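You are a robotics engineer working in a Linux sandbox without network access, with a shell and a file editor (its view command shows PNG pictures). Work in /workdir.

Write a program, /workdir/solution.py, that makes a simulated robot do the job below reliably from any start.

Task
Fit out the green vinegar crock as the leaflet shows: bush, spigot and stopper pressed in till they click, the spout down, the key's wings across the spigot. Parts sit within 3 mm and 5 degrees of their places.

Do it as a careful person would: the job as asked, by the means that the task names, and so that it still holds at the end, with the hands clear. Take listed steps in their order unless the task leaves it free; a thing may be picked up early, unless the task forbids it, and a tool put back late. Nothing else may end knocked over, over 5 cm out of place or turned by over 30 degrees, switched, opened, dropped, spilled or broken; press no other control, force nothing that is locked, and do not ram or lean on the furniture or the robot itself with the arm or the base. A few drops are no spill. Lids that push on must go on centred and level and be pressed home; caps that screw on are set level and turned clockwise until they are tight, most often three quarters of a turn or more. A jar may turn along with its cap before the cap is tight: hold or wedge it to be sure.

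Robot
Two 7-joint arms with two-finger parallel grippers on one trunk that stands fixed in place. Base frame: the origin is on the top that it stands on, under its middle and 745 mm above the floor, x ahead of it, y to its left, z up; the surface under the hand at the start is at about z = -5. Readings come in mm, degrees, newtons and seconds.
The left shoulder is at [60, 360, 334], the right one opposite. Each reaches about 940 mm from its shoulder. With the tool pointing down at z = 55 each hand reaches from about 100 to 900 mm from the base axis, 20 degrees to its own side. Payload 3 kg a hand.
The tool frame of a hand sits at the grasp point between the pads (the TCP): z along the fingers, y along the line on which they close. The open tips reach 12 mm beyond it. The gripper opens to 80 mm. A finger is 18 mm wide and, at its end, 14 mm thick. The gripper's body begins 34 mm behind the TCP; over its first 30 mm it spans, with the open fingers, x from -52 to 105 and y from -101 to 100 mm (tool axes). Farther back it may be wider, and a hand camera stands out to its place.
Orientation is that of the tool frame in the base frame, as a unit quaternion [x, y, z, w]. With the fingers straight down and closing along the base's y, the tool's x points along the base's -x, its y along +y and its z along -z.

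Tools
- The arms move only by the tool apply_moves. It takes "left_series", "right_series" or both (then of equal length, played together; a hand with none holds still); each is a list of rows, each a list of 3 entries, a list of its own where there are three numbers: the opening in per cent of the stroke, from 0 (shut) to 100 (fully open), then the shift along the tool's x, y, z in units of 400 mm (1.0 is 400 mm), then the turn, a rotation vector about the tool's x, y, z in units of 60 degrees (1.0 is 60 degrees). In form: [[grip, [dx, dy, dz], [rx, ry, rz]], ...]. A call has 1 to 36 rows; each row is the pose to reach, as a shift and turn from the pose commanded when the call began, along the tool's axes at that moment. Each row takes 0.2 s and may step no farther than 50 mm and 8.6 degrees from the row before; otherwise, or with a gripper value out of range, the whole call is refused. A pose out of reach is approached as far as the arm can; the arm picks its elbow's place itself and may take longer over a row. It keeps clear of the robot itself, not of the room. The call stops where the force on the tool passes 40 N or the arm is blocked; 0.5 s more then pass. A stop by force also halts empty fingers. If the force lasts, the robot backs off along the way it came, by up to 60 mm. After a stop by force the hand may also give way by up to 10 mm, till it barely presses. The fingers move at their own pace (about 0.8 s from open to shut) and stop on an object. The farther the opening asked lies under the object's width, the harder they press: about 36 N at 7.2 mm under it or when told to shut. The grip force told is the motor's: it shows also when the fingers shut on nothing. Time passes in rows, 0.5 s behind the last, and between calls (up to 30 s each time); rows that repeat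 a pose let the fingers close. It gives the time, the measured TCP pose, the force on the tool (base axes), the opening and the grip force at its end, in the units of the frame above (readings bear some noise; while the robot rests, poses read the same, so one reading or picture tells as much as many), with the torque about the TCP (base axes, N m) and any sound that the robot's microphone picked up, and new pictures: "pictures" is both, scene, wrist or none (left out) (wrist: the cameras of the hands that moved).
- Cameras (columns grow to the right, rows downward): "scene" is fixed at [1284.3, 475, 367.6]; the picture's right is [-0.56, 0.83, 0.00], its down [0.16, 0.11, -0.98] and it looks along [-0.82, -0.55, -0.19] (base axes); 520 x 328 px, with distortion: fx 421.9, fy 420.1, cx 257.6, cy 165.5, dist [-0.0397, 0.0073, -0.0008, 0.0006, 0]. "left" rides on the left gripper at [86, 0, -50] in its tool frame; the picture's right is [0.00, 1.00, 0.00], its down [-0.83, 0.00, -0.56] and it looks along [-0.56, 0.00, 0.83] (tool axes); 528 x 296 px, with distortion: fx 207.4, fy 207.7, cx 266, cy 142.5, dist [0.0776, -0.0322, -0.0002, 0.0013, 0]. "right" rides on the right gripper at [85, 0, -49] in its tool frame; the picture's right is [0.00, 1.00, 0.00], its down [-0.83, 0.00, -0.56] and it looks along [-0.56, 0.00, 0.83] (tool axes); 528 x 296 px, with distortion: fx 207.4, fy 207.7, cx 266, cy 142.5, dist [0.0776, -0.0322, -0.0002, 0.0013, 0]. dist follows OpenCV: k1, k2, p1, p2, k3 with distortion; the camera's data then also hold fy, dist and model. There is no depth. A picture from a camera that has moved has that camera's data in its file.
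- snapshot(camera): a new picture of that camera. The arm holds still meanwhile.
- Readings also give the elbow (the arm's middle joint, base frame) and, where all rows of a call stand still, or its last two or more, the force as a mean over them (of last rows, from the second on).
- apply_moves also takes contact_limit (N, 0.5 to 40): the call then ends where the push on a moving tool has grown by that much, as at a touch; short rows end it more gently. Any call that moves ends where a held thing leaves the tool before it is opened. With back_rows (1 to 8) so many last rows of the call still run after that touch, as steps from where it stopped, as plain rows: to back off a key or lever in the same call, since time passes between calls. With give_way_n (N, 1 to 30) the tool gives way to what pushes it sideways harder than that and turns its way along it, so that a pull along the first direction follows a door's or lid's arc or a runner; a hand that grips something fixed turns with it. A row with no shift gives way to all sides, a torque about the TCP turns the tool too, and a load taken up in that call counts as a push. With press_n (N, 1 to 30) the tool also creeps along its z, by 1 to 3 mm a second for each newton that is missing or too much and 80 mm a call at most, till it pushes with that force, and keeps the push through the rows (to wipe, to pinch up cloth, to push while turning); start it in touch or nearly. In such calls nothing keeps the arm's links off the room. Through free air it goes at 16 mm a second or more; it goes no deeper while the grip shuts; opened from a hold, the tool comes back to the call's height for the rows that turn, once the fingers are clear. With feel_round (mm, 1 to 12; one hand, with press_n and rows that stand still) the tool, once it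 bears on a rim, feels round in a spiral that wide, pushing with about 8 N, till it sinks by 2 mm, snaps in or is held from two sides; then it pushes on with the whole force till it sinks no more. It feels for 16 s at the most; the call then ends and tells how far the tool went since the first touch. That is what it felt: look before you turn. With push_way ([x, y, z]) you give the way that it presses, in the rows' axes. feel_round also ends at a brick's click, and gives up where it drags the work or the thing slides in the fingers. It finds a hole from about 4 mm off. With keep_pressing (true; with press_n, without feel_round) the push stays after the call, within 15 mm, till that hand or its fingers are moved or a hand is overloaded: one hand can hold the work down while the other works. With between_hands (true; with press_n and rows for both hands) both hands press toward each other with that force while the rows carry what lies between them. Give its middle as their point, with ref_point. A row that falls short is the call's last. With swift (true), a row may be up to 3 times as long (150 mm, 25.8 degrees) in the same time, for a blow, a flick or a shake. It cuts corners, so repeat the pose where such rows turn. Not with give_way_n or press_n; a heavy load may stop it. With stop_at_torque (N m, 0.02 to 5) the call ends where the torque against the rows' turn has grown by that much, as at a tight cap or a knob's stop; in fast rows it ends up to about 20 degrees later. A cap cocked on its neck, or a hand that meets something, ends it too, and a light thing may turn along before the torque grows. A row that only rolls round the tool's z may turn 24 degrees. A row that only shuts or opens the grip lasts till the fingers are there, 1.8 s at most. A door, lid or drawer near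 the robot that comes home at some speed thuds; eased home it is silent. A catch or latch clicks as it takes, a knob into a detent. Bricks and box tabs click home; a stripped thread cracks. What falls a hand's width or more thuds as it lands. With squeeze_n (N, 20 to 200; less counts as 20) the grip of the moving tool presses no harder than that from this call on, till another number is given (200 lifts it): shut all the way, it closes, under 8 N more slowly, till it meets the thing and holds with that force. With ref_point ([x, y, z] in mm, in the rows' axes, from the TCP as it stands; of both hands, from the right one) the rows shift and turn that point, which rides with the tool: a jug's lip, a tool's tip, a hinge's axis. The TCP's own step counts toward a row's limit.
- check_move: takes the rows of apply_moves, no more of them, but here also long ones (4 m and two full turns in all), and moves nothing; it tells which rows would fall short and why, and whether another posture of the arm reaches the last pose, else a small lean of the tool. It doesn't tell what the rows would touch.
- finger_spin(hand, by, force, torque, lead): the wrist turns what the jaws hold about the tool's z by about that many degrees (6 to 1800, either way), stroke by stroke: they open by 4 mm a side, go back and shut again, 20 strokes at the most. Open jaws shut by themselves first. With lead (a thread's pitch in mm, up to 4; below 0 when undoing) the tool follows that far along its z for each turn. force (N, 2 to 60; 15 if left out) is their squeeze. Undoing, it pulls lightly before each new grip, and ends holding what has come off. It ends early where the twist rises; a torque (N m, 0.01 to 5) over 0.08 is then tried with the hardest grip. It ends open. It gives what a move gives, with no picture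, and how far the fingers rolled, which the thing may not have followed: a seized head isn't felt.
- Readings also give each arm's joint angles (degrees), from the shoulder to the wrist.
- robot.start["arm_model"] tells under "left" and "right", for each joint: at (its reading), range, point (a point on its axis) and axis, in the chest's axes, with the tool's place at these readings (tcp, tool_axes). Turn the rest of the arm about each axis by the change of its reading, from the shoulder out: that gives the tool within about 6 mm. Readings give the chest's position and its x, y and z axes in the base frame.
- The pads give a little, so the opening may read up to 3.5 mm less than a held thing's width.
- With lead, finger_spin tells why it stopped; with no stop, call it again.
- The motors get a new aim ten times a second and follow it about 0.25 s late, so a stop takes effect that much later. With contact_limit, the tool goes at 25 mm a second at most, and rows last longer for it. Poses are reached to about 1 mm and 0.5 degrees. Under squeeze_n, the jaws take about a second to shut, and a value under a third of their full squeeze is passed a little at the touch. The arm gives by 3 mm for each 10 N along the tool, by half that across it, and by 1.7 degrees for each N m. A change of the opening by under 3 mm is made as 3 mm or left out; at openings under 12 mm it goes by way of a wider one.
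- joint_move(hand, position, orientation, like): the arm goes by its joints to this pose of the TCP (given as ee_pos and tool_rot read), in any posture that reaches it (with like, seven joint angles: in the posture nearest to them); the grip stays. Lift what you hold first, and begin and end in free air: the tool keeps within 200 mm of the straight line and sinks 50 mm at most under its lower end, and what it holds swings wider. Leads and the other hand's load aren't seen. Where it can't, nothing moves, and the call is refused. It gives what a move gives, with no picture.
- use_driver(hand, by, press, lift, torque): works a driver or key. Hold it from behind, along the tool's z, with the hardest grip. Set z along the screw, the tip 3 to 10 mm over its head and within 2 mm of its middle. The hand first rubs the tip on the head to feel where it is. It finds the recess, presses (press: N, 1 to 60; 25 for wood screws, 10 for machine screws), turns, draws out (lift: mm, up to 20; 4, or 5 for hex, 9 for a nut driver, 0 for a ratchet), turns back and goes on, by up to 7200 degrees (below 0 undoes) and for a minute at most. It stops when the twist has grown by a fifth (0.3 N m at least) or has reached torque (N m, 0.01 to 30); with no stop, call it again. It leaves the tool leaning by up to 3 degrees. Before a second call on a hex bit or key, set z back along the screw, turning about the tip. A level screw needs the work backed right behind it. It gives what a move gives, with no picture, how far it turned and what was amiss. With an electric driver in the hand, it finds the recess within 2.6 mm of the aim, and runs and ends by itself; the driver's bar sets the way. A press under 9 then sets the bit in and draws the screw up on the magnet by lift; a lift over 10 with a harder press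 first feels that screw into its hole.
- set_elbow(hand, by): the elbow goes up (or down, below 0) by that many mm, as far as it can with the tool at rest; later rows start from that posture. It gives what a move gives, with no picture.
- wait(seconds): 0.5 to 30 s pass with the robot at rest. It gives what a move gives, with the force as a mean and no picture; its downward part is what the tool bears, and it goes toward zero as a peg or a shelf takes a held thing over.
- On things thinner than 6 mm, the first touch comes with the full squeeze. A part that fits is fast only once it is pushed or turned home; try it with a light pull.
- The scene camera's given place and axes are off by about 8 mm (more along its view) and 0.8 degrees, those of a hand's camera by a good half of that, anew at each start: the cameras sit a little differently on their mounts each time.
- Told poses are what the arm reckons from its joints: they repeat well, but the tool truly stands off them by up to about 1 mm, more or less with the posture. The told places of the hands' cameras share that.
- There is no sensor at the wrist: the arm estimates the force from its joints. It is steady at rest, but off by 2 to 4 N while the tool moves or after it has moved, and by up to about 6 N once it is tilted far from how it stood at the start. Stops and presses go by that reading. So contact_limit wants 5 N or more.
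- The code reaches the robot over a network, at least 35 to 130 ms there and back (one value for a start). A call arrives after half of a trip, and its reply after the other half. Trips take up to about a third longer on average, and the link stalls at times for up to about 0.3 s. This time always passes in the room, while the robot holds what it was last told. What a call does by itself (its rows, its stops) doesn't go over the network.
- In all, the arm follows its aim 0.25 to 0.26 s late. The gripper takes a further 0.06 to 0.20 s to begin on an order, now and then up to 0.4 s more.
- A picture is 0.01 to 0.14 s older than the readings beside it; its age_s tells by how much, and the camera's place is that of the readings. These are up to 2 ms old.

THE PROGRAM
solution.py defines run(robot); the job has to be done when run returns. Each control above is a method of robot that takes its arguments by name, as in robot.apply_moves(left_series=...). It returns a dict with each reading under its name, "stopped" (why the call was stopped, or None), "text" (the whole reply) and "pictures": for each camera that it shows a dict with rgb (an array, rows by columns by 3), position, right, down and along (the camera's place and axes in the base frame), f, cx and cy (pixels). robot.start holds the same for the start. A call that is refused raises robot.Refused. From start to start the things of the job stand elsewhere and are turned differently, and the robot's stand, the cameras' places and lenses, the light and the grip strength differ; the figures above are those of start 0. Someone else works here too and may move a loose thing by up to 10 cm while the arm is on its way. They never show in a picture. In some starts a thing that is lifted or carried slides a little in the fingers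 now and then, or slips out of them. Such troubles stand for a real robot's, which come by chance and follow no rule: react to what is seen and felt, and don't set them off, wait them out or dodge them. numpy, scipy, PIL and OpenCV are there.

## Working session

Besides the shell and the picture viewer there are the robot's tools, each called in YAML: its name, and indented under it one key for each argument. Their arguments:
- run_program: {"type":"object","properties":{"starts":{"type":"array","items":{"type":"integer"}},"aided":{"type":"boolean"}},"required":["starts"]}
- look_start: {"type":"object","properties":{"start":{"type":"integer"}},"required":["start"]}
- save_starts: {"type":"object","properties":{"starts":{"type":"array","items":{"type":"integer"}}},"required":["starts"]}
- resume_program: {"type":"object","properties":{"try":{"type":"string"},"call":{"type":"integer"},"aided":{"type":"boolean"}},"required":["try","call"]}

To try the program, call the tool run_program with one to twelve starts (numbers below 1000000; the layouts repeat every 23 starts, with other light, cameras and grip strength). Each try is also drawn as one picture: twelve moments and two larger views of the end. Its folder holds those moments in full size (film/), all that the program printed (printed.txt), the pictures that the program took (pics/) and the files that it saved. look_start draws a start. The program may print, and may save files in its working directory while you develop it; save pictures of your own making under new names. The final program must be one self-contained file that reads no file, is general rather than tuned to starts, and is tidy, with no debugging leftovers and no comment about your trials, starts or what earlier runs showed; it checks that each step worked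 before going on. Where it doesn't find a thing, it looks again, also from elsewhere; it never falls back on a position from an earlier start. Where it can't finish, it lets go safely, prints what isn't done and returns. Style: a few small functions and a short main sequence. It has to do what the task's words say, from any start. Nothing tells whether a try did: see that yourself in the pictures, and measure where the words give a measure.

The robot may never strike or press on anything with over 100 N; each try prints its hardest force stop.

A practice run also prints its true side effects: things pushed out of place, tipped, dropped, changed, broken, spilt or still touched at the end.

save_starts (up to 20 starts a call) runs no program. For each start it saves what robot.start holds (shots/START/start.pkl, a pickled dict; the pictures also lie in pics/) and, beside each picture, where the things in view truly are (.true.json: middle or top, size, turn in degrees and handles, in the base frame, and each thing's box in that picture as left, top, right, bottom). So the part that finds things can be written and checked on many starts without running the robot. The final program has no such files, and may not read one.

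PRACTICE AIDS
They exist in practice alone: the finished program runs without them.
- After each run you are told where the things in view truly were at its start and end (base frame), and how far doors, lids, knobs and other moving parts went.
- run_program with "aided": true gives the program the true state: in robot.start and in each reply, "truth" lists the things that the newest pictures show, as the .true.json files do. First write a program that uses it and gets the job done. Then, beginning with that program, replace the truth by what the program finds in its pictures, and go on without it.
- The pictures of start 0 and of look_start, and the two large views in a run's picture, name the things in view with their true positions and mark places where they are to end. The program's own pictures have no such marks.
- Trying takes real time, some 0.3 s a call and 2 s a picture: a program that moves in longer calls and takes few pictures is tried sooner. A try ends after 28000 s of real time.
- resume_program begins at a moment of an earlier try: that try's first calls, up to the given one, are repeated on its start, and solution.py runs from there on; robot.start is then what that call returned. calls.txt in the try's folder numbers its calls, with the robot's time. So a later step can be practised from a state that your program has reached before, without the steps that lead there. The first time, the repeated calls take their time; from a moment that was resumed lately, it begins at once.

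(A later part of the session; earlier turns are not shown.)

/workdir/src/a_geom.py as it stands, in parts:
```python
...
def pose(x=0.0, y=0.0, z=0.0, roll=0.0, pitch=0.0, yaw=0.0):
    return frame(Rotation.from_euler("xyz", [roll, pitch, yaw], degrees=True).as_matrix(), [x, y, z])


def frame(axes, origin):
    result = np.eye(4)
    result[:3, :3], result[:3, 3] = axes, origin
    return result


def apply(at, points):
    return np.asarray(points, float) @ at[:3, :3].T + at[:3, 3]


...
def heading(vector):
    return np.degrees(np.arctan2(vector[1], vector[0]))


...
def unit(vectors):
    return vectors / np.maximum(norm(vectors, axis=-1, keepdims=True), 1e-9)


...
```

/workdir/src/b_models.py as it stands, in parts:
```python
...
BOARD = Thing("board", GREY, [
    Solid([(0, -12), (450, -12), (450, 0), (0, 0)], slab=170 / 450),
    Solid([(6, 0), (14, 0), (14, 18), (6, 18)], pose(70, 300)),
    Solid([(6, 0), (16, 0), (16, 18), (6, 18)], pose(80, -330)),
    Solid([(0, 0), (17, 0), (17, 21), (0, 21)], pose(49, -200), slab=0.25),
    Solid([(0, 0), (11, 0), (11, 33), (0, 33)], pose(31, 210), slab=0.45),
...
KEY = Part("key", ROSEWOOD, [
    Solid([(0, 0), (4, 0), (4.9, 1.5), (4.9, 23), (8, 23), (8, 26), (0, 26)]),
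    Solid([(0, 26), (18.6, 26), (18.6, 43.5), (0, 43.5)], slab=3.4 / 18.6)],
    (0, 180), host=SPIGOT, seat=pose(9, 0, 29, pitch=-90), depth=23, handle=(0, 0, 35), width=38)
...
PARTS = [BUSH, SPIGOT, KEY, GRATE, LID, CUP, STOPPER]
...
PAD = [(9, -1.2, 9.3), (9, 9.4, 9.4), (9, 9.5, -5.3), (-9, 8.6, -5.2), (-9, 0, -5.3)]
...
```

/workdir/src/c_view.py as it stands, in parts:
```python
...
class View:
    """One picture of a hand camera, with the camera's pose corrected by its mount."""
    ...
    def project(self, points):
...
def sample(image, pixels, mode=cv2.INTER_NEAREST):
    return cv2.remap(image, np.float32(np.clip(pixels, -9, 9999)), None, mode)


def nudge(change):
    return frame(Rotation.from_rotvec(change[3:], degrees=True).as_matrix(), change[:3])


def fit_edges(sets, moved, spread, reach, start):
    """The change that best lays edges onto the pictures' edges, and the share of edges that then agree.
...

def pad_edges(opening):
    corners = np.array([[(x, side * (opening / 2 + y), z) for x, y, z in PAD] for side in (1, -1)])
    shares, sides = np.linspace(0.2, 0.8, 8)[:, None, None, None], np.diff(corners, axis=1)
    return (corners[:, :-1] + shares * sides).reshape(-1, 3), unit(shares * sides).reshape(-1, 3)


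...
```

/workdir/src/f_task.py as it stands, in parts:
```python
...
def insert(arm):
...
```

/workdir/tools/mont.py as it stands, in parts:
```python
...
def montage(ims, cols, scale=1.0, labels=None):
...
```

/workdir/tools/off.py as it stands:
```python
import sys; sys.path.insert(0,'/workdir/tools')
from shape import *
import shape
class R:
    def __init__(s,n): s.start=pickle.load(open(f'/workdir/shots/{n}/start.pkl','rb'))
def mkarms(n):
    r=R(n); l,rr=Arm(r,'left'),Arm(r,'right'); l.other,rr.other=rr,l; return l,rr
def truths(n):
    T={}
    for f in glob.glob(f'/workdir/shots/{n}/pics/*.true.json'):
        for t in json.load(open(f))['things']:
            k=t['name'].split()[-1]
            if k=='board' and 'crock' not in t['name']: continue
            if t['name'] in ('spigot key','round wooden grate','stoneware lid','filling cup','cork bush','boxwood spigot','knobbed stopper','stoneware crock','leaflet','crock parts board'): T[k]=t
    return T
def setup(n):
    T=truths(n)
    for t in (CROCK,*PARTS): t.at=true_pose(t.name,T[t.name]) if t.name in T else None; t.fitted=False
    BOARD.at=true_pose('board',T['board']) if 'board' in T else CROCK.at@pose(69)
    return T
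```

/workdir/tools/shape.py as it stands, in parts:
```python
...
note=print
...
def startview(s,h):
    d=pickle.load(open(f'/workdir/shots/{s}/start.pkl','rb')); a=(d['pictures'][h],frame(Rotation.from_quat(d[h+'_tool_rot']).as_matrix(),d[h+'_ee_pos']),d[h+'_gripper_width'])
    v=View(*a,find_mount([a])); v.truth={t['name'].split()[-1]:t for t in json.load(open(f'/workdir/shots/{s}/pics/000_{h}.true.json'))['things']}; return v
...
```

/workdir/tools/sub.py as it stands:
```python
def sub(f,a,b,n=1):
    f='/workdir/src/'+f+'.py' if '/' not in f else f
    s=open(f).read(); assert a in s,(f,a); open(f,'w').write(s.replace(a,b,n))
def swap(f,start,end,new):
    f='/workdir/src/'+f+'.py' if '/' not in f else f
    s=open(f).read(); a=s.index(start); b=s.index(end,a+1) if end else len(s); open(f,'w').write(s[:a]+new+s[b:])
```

View /workdir/v/a.png

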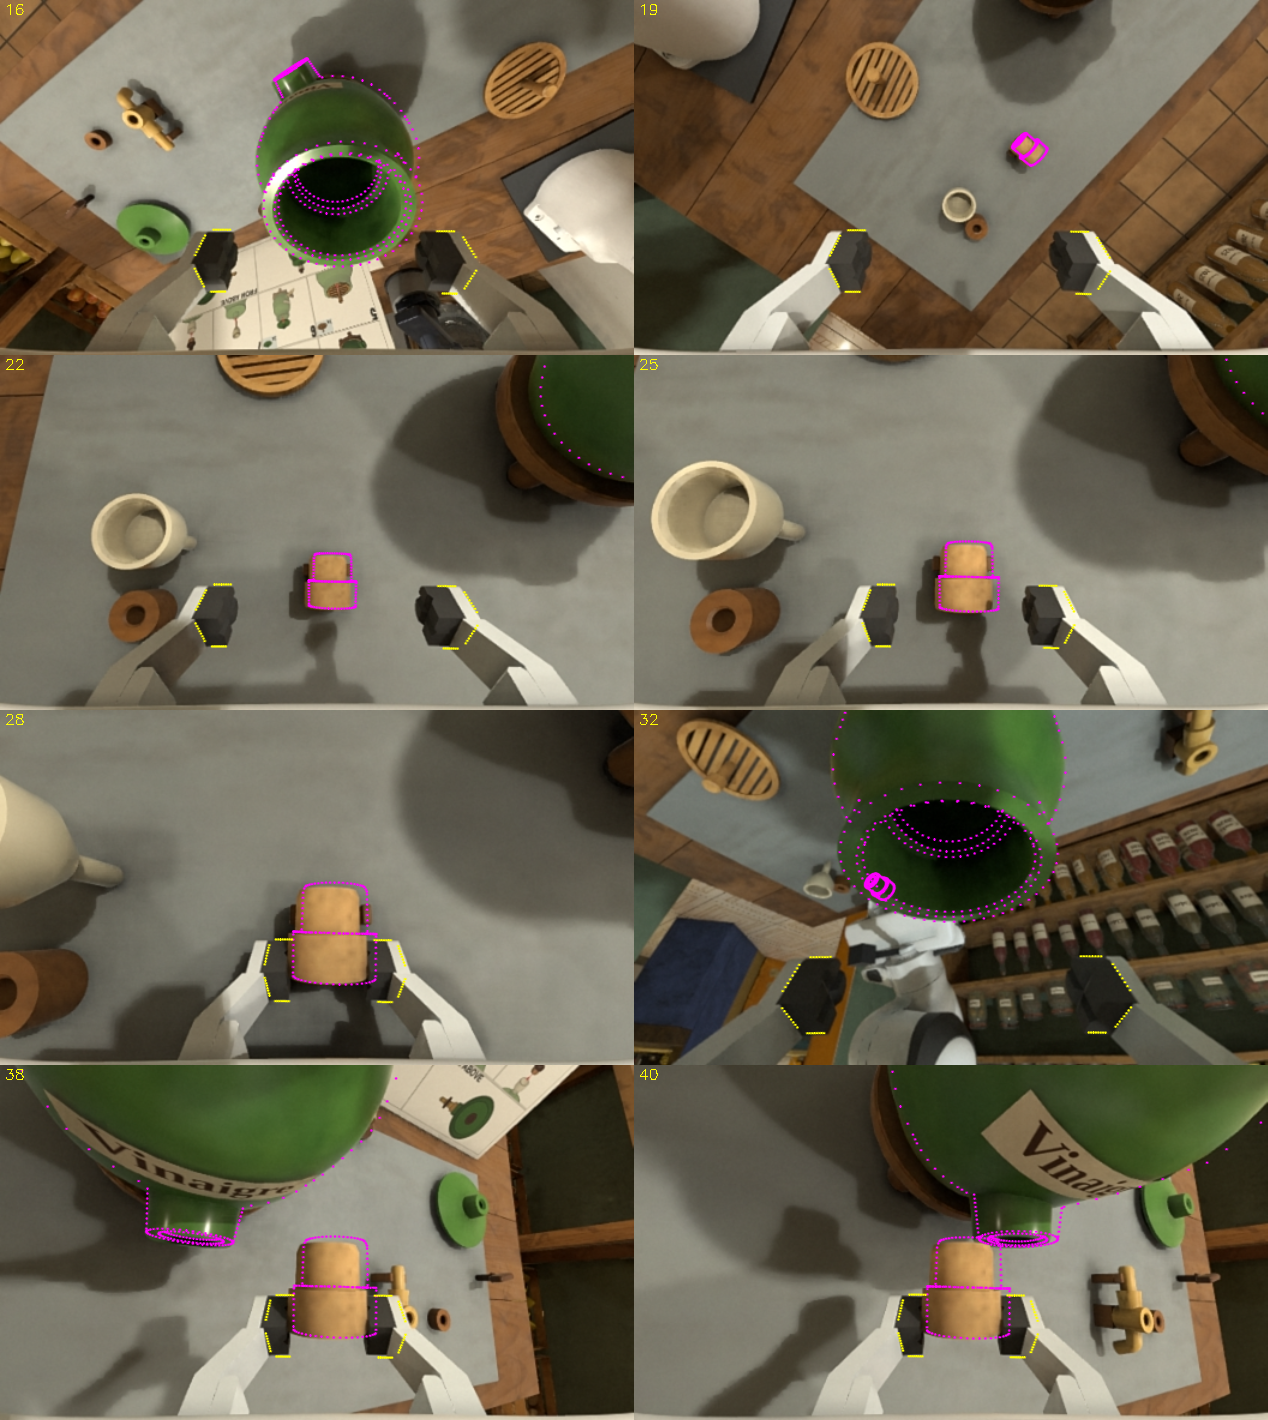

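```bash
cd /workdir && python3 - <<'E'
import sys; sys.path.insert(0,'tools')
from sub import *
swap('c_view','def pad_edges',None,'''def pad_edges(opening, size=1.0):
    """Points and directions along the outline of both pads, drawn at that size."""
    corners = (np.array(PAD) - (0, 3, 0)) * size + (0, 3 + opening / 2, 0)
    corners = np.array([corners, corners * (1, -1, 1)])
    shares, sides = np.linspace(0.2, 0.8, 8)[:, None, None, None], np.diff(corners, axis=1)
    return (corners[:, :-1] + shares * sides).reshape(-1, 3), unit(shares * sides).reshape(-1, 3)


def find_mount(shots):
    """How the camera truly sits on the hand, from the dark pads' outline in (picture, tool, opening) shots."""
    views = [View(*shot) for shot in shots]
    hands = np.array([inv(view.at) @ view.tool for view in views])
    hand = frame(Rotation.from_matrix(hands[:, :3, :3]).mean().as_matrix(), hands[:, :3, 3].mean(0))
    shifts, scores = np.mgrid[-12:12:0.8, -12:12:0.8, -18:19:1.2].reshape(3, -1).T, 0
    for view in views:
        view.at, view.clear = pose(), np.ones_like(view.clear)
        shade = np.log(view.contrast[..., 0] + 6)
        inner, outer = (sample(shade, view.project(apply(hand, pad_edges(view.opening, size)[0]) - shifts[:, None]))
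                        for size in (0.88, 1.12))
        scores += np.tanh((outer - inner) / 0.3).mean(1)
    sets, change = [(view, *pad_edges(view.opening)) for view in views], np.r_[shifts[np.argmax(scores)], 0, 0, 0]
    for reach in (2.5, 1.5, 1.5):
        change, agree = fit_edges(sets, lambda c: inv(nudge(c)) @ hand, [8, 8, 8, 0, 0, 0.3], reach, change)
    note("mount", change, agree, scores.max() / len(views))
    return nudge(change)


''')
E
cat > tools/m8.py <<'E'
from off import *
import time
ims=[];L=[];out=[]
shape.note=lambda *a:out.append(a)
t0=time.time()
for s in range(26):
  row=f'{s:2d}'
  for h in ('left','right'):
    v=startview(s,h); a=out[-1]; row+=f' | {a[1][:3].round(1)} {a[2]:.2f} {a[3]:.2f}'
    P=v.project(apply(v.tool,pad_edges(v.opening)[0]))
    im=cv2.resize((255*(v.lens['rgb'][:,:,::-1]/255.)**.7).astype(np.uint8),None,fx=1.5,fy=1.5)
    for q in P: cv2.circle(im,tuple(int(x) for x in np.round(((q+.5)*1.5-.5)*8)),4,(0,255,255),-1,cv2.LINE_AA,3)
    cr=[]
    for Q in (P[P[:,0]<264],P[P[:,0]>264]):
        c=(Q.mean(0)*1.5).astype(int); cr.append(im[c[1]-50:c[1]+55,c[0]-40:c[0]+40])
    ims.append(np.hstack(cr));L.append(f'{s}{h[0]}')
  print(row)
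print(time.time()-t0)
cv2.imwrite('/workdir/v/a.png',montage(ims,8,1,L))
E
cd tools; python3 m8.py; python3 - <<'E'
import sys; sys.path.insert(0,'/workdir/tools')
from off import *
for n in range(23):
    setup(n); print(n,*[f'{p.name[:2]}{(inv(BOARD.at)@p.at)[:2,3].round().astype(int)}' for p in PARTS if p.at is not None], round(heading(KEY.at[:3,0])-heading(BOARD.at[:3,0])))
E
```

```text
 0 | [-1.4  5.6 10. ] 0.55 0.70 | [ -1.6   4.9 -13.9] 0.86 0.80
 1 | [-1.6  3.2  0.2] 0.33 0.72 | [ 0.4 -0.3  1.9] 0.50 0.57
 2 | [-0.2 -0.   8.2] 0.84 0.70 | [-0.5  1.4 -7.1] 0.96 0.79
0 bu[  58 -199] sp[ 46 210] ke[ 18 418] gr[-149 -251] li[-87 378] cu[  30 -309] st[-154  165] 12
1 bu[  57 -201] sp[ 47 210] ke[ 13 392] gr[  24 -370] li[-108  377] cu[ 122 -253] st[-81 131] -9
2 bu[  59 -200] sp[ 45 210] ke[128 314] gr[-138 -381] li[ -5 349] cu[ 122 -308] st[-140  167] -42
3 bu[  57 -200] sp[ 46 209] ke[ 57 363] gr[-166 -326] li[-82 366] cu[ -72 -342] st[-138  223] 31
4 bu[  58 -200] sp[ 46 210] ke[-157  296] gr[-116 -308] li[-31 352] cu[  -3 -311] st[-143  141] 165
5 bu[  59 -200] sp[ 46 210] ke[ 42 280] li[ 90 401] cu[ 150 -321] st[-51 165] -51
6 bu[  59 -199] sp[ 46 210] ke[ -9 248] gr[ 146 -323] li[-72 402] cu[-163 -291] st[-101  210] 194
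7 bu[  56 -200] sp[ 47 209] ke[153 362] gr[  72 -410] li[  0 346] cu[-122 -240] st[-103  217] 119
8 bu[  58 -200] sp[ 45 210] ke[ 44 295] gr[-119 -298] li[-115  387] cu[  37 -336] st[-150  161] -57
9 bu[  56 -201] sp[ 48 210] ke[-117  303] gr[ 143 -231] li[-69 426] cu[-164 -362] st[-62 198] 52
10 bu[  58 -200] sp[ 47 209] ke[-62 288] gr[ -65 -430] li[-41 417] cu[  84 -420] st[-134  182] 80
11 bu[  58 -199] sp[ 45 210] ke[123 284] gr[ -77 -359] li[-105  325] cu[  57 -271] st[-107  204] 169
12 bu[  58 -200] sp[ 45 210] ke[158 275] gr[ -46 -283] li[-12 304] cu[ -34 -410] st[-111 -126] 183
13 bu[  58 -200] sp[ 44 210] ke[152 354] gr[  71 -429] li[-66 418] cu[-162 -305] st[-144  149] -31
14 bu[  57 -200] sp[ 48 209] ke[107 266] gr[-123 -399] li[-55 382] cu[  57 -429] st[-72 229] -80
15 bu[  60 -200] sp[ 43 211] ke[162 289] gr[-115 -285] li[-91 383] cu[  38 -380] st[-133  207] -51
16 bu[  58 -199] sp[ 46 211] ke[-43 417] gr[-162 -342] li[ 75 398] cu[  42 -305] st[-116  194] 77
17 bu[  60 -199] sp[ 44 211] ke[ 88 352] gr[ -51 -271] li[-89 413] cu[ -88 -411] st[-110  209] 140
18 bu[  57 -201] sp[ 47 210] ke[-77 230] gr[-110 -409] li[-91 360] cu[  -3 -243] st[-72 123] 67
19 bu[  60 -199] sp[ 45 211] ke[ 42 255] gr[ -64 -401] li[-44 343] cu[  26 -357] st[-100  128] 181
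20 bu[  57 -200] sp[ 47 210] ke[-145  293] gr[ -69 -227] li[-63 430] cu[ 115 -375] st[-136  215] 210
21 bu[  58 -201] sp[ 46 209] ke[148 318] gr[-131 -271] li[ 33 416] cu[ 103 -371] st[-50 125] 157
22 bu[  57 -201] sp[ 47 210] ke[140 358] gr[  81 -429] li[-30 350] cu[  17 -317] st[-63 155] 174Traceback (most recent call last):
  File "/workdir/tools/m8.py", line 16, in <module>
    ims.append(np.hstack(cr));L.append(f'{s}{h[0]}')
               ~~~~~~~~~^^^^
    return _nx.concatenate(arrs, 1, dtype=dtype, casting=casting)
           ~~~~~~~~~~~~~~~^^^^^^^^^^^^^^^^^^^^^^^^^^^^^^^^^^^^^^^
ValueError: all the input array dimensions except for the concatenation axis must match exactly, but along dimension 0, the array at index 0 has size 100 and the array at index 1 has size 99
```

View /workdir/v/a.png

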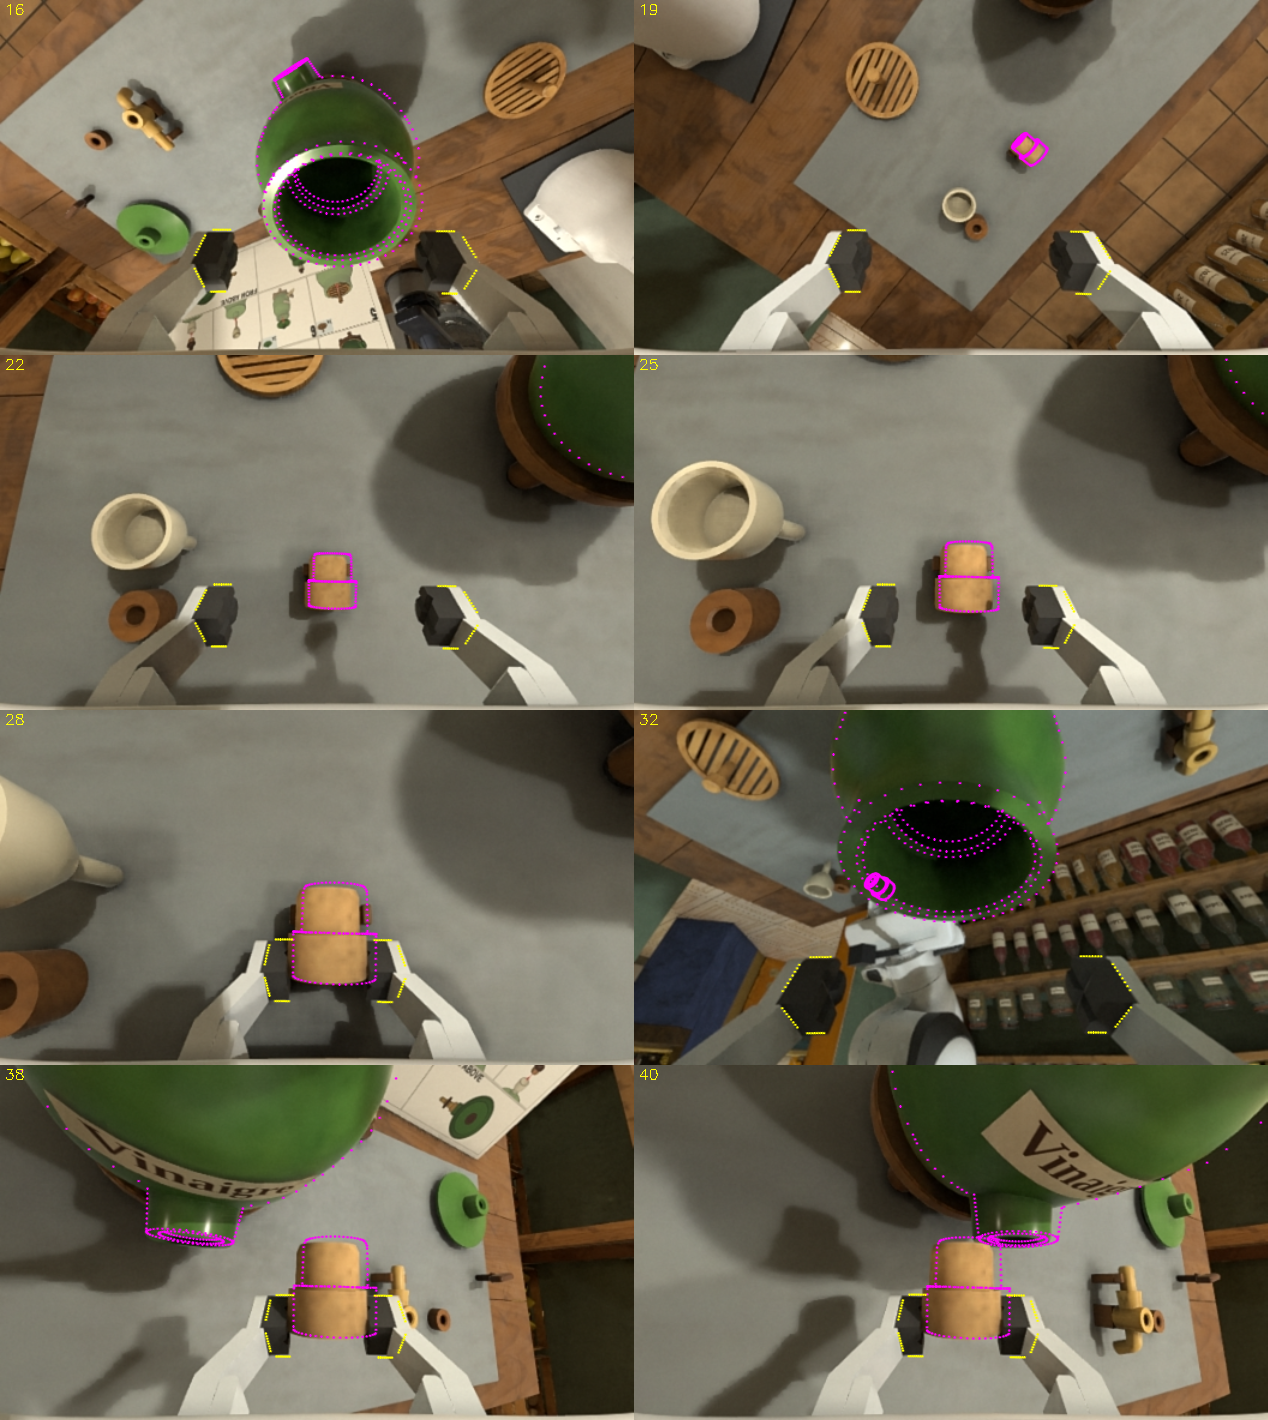

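```bash
cd /workdir && sed -i 's/-18:19:1.2/-24:25:1.2/' src/c_view.py && cd tools && sed -i 's/cr.append(im\[c\[1\]-50:c\[1\]+55,c\[0\]-40:c\[0\]+40\])/cr.append(cv2.getRectSubPix(im,(80,105),(float(c[0]),float(c[1]))))/' m8.py && python3 m8.py
```

```text
Traceback (most recent call last):
  File "/workdir/tools/m8.py", line 9, in <module>
    v=startview(s,h); a=out[-1]; row+=f' | {a[1][:3].round(1)} {a[2]:.2f} {a[3]:.2f}'
  File "/workdir/tools/shape.py", line 47, in startview
    v=View(*a,find_mount([a])); v.truth={t['name'].split()[-1]:t for t in json.load(open(f'/workdir/shots/{s}/pics/000_{h}.true.json'))['things']}; return v
              ~~~~~~~~~~^^^^^
  File "<string>", line 130, in find_mount
  File "<string>", line 130, in <genexpr>
  File "<string>", line 77, in sample
cv2.error: OpenCV(4.12.0) /io/opencv/modules/imgproc/src/imgwarp.cpp:1713: error: (-215:Assertion failed) dst.cols < SHRT_MAX && dst.rows < SHRT_MAX && src.cols < SHRT_MAX && src.rows < SHRT_MAX in function 'remap'
```

```bash
cd /workdir && sed -i 's/-24:25:1.2/-24:25:1.5/' src/c_view.py && cd tools && python3 m8.py
```

```text
 0 | [3.9 3.5 4.2] 0.40 0.66 | [ -1.6   4.9 -13.9] 0.86 0.78
 1 | [-1.6  3.2  0.2] 0.33 0.72 | [-0.3 -0.8  2.4] 0.64 0.57
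 2 | [-0.3 -0.   8.2] 0.84 0.73 | [-0.5  1.4 -7.1] 0.92 0.79
 3 | [-1.1  4.8  9.6] 0.85 0.74 | [-2.4 -9.   0.7] 0.45 0.57
 4 | [-2.6 -3.7  9.3] 0.77 0.60 | [-1.4 -4.7  2. ] 0.69 0.66
 5 | [-0.4  1.5  5.9] 0.80 0.61 | [  5.3  -3.8 -11.1] 0.50 0.76
 6 | [-4.3 -0.8 13. ] 0.39 0.57 | [ -8.7 -12.6  -9.3] 0.40 0.66
 7 | [ -6.6  -2.6 -11.9] 0.33 0.57 | [ 1.1  2.5 -2.6] 0.87 0.73
 8 | [ -4.8  -6.3 -12.3] 0.38 0.65 | [10.4 -3.4 -0.6] 0.36 0.72
 9 | [-5.  -0.9  2.1] 0.41 0.69 | [-2.8  2.8 -0.6] 0.86 0.88
10 | [ 2.  -3.5  0.6] 0.98 0.98 | [ 2.7 -4.4 -1.5] 0.78 0.71
11 | [ 0.6  2.9 13.3] 0.58 0.62 | [4.7 0.7 2.9] 0.79 0.80
12 | [-1.4  0.9  2. ] 0.72 0.76 | [-1.2 -4.2 -5.6] 0.79 0.85
13 | [ 0.4 -3.5  4.7] 0.66 0.67 | [ 0.7 -0.3 -5.7] 0.82 0.76
14 | [1.6 3.6 5. ] 0.49 0.88 | [ 5.1 -7.1 -7.6] 0.40 0.67
15 | [ 1.3 -1.8 -2.2] 0.39 0.63 | [ 6.3 -5.1  3.8] 0.40 0.85
16 | [0.8 5.8 5.2] 0.47 0.58 | [ 6.   0.2 -3.5] 0.36 0.76
17 | [-2.  -1.5  3.6] 0.95 0.97 | [  1.7  -3.  -10.4] 0.28 0.61
18 | [-0.1 -0.8 -0.5] 0.83 0.79 | [ 1.8 -1.5 10.2] 0.50 0.91
19 | [ -7.   -5.8 -13.5] 0.41 0.61 | [  6.5  -2.4 -10.7] 0.41 0.77
20 | [ 2.5 -2.9 -4.6] 0.79 0.63 | [-0.8  0.7 -7.8] 0.75 0.69
21 | [-1.7 -4.1 -7.4] 0.35 0.55 | [ 3.6 -3.  -9.4] 0.44 0.82
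22 | [-6.9  0.1 -2. ] 0.63 0.70 | [-0.5  5.   0.2] 0.94 0.91
23 | [ -7.1 -11.9 -17.8] 0.30 0.60 | [ 2.7 -3.8 -8.2] 0.80 0.73
24 | [1.9 1.8 5.5] 0.86 0.82 | [3.2 3.4 1.5] 0.52 0.65
25 | [2.6 2.1 1.6] 0.80 0.75 | [ 3.3 -0.9  2.2] 0.91 0.82
9.819790601730347
```

View /workdir/v/a.png

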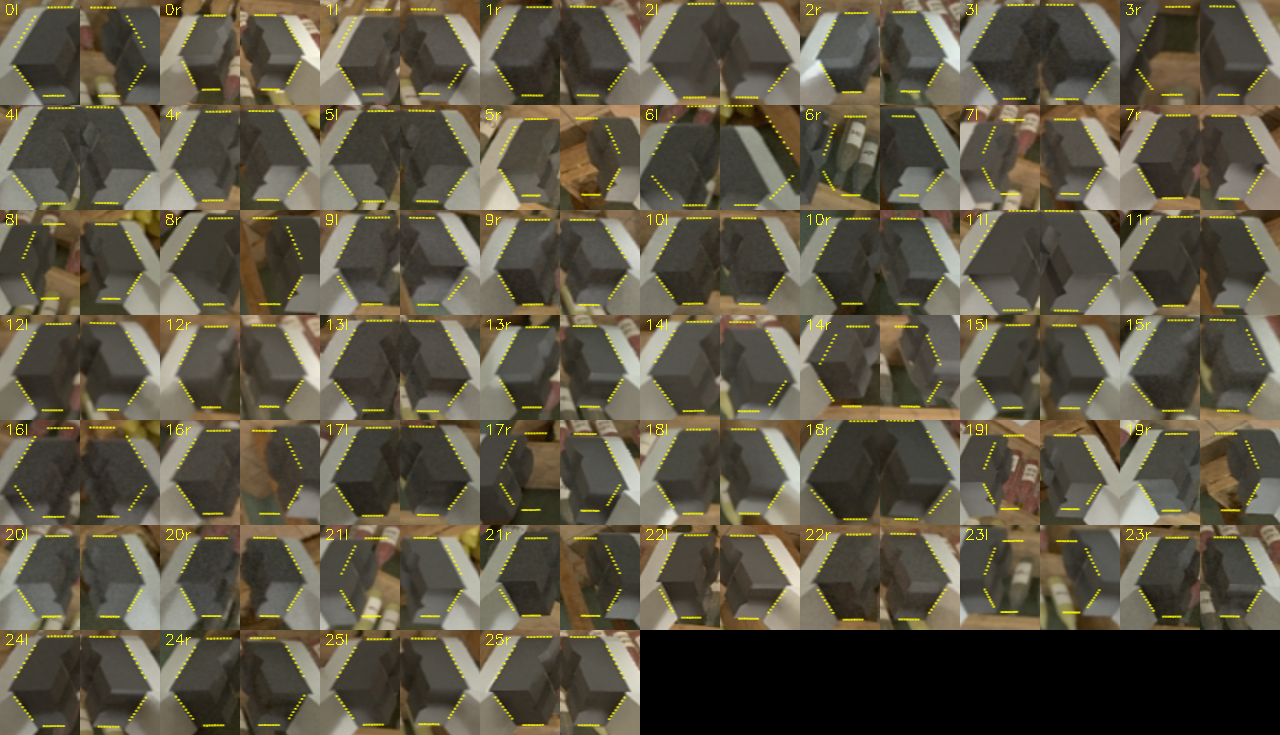

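```bash
cd /workdir && python3 - <<'E'
import sys; sys.path.insert(0,'tools')
from sub import *
swap('c_view','    shifts, scores = np.mgrid',None,'''    for view in views:
        view.at, view.clear = pose(), np.ones_like(view.clear)

    def darker_inside(change):
        at = inv(nudge(change)) @ hand
        inner, outer = ([sample(view.contrast, view.project(apply(at, pad_edges(view.opening, size)[0]))[None])[..., 0]
                         for view in views] for size in (0.6, 1.35))
        return np.tanh(2 * np.log(np.add(outer, 6) / np.add(inner, 6))).mean()

    sets, tries = [(view, *pad_edges(view.opening)) for view in views], []
    starts = np.mgrid[-10:11:2, -10:11:2, -21:22:3, :1, :1, :1].reshape(6, -1).T
    for change in sorted(starts, key=darker_inside)[-40:]:
        for reach in (6, 3, 1.5):
            change, agree = fit_edges(sets, lambda c: inv(nudge(c)) @ hand, [8, 8, 8, 0, 0, 0.3], reach, change)
        tries.append((agree + darker_inside(change), change))
    agree, change = max(tries, key=lambda t: t[0])
    note("mount", change, agree, max([0] + [a for a, c in tries if norm(c - change) > 1.5]))
    return nudge(change)


''')
E
cd tools && python3 m8.py
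```

```text
 0 | [-1.   5.4 10.4] 1.53 1.27 | [ -1.6   4.9 -14. ] 1.48 1.17
 1 | [-2.6  1.4  0.3] 1.49 1.29 | [ 0.7 -1.4  3.3] 1.26 1.16
 2 | [-0.3 -0.   8.2] 1.50 1.25 | [-0.5  1.4 -7.1] 1.70 1.24
 3 | [-1.1  4.8  9.6] 1.55 1.26 | [  1.4  -8.2 -13.2] 0.84 0.83
 4 | [-2.3 -2.   6.6] 1.16 1.07 | [-1.3 -4.7  1.9] 1.29 1.27
 5 | [-0.4  1.5  6. ] 1.28 1.10 | [ 0.5 -1.2 -3.6] 1.45 1.31
 6 | [ 0.3 -4.5  5.8] 0.97 0.88 | [ 1.4 -3.1  2.4] 1.23 1.19
 7 | [-2.8 -1.  -5.2] 1.28 0.93 | [ 1.1  2.5 -2.6] 1.56 1.26
 8 | [-0.4 -3.2 -4.6] 1.44 1.10 | [ 5.1 -0.1  6.5] 1.28 1.14
 9 | [-4.8 -0.3  1.1] 1.49 1.37 | [-2.8  2.8 -0.6] 1.70 1.42
10 | [ 2.  -3.5  0.6] 1.91 1.43 | [ 2.7 -4.4 -1.5] 1.40 1.17
11 | [ 0.6  2.6 13.3] 1.45 1.16 | [4.7 0.7 3. ] 1.52 1.20
12 | [-1.4  0.9  2.1] 1.43 1.19 | [-1.2 -4.3 -5.6] 1.53 1.25
13 | [ 0.3 -3.6  4.8] 1.39 1.36 | [ 0.7 -0.3 -5.7] 1.41 1.17
14 | [0.6 3.  5.8] 1.57 1.48 | [2.2 0.9 1.2] 1.53 1.35
15 | [ 1.2 -2.2 -1.8] 1.60 1.21 | [ 6.1 -3.6  4.3] 1.57 1.24
16 | [0.7 3.6 8.6] 1.23 1.16 | [1.1 3.7 4.2] 1.53 1.27
17 | [-2.  -1.5  3.6] 1.82 1.43 | [ 6.  -0.2 -0.2] 1.54 1.16
18 | [-0.1 -0.8 -0.5] 1.56 1.12 | [ 2.2  4.1 13.6] 1.24 1.13
19 | [-2.5 -2.7 -4.5] 1.37 1.17 | [ 1.6  1.4 -2.3] 1.54 1.17
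20 | [ 2.5 -2.9 -4.6] 1.35 1.09 | [-0.8  0.7 -7.8] 1.20 1.15
21 | [ 2.7 -1.7  0. ] 1.24 1.05 | [-1.4  1.2 -1.7] 1.55 1.29
22 | [-7.2  0.3 -2.3] 1.58 1.28 | [-0.5  5.   0.2] 1.69 1.28
23 | [-6.  -1.4  0.4] 1.39 1.08 | [ 2.7 -3.8 -8.1] 1.48 1.14
24 | [1.8 1.8 5.6] 1.60 1.28 | [2.7 3.  1.9] 1.29 0.98
25 | [2.6 2.1 1.7] 1.52 1.28 | [ 3.2 -0.9  2.2] 1.58 1.05
23.560348749160767
```

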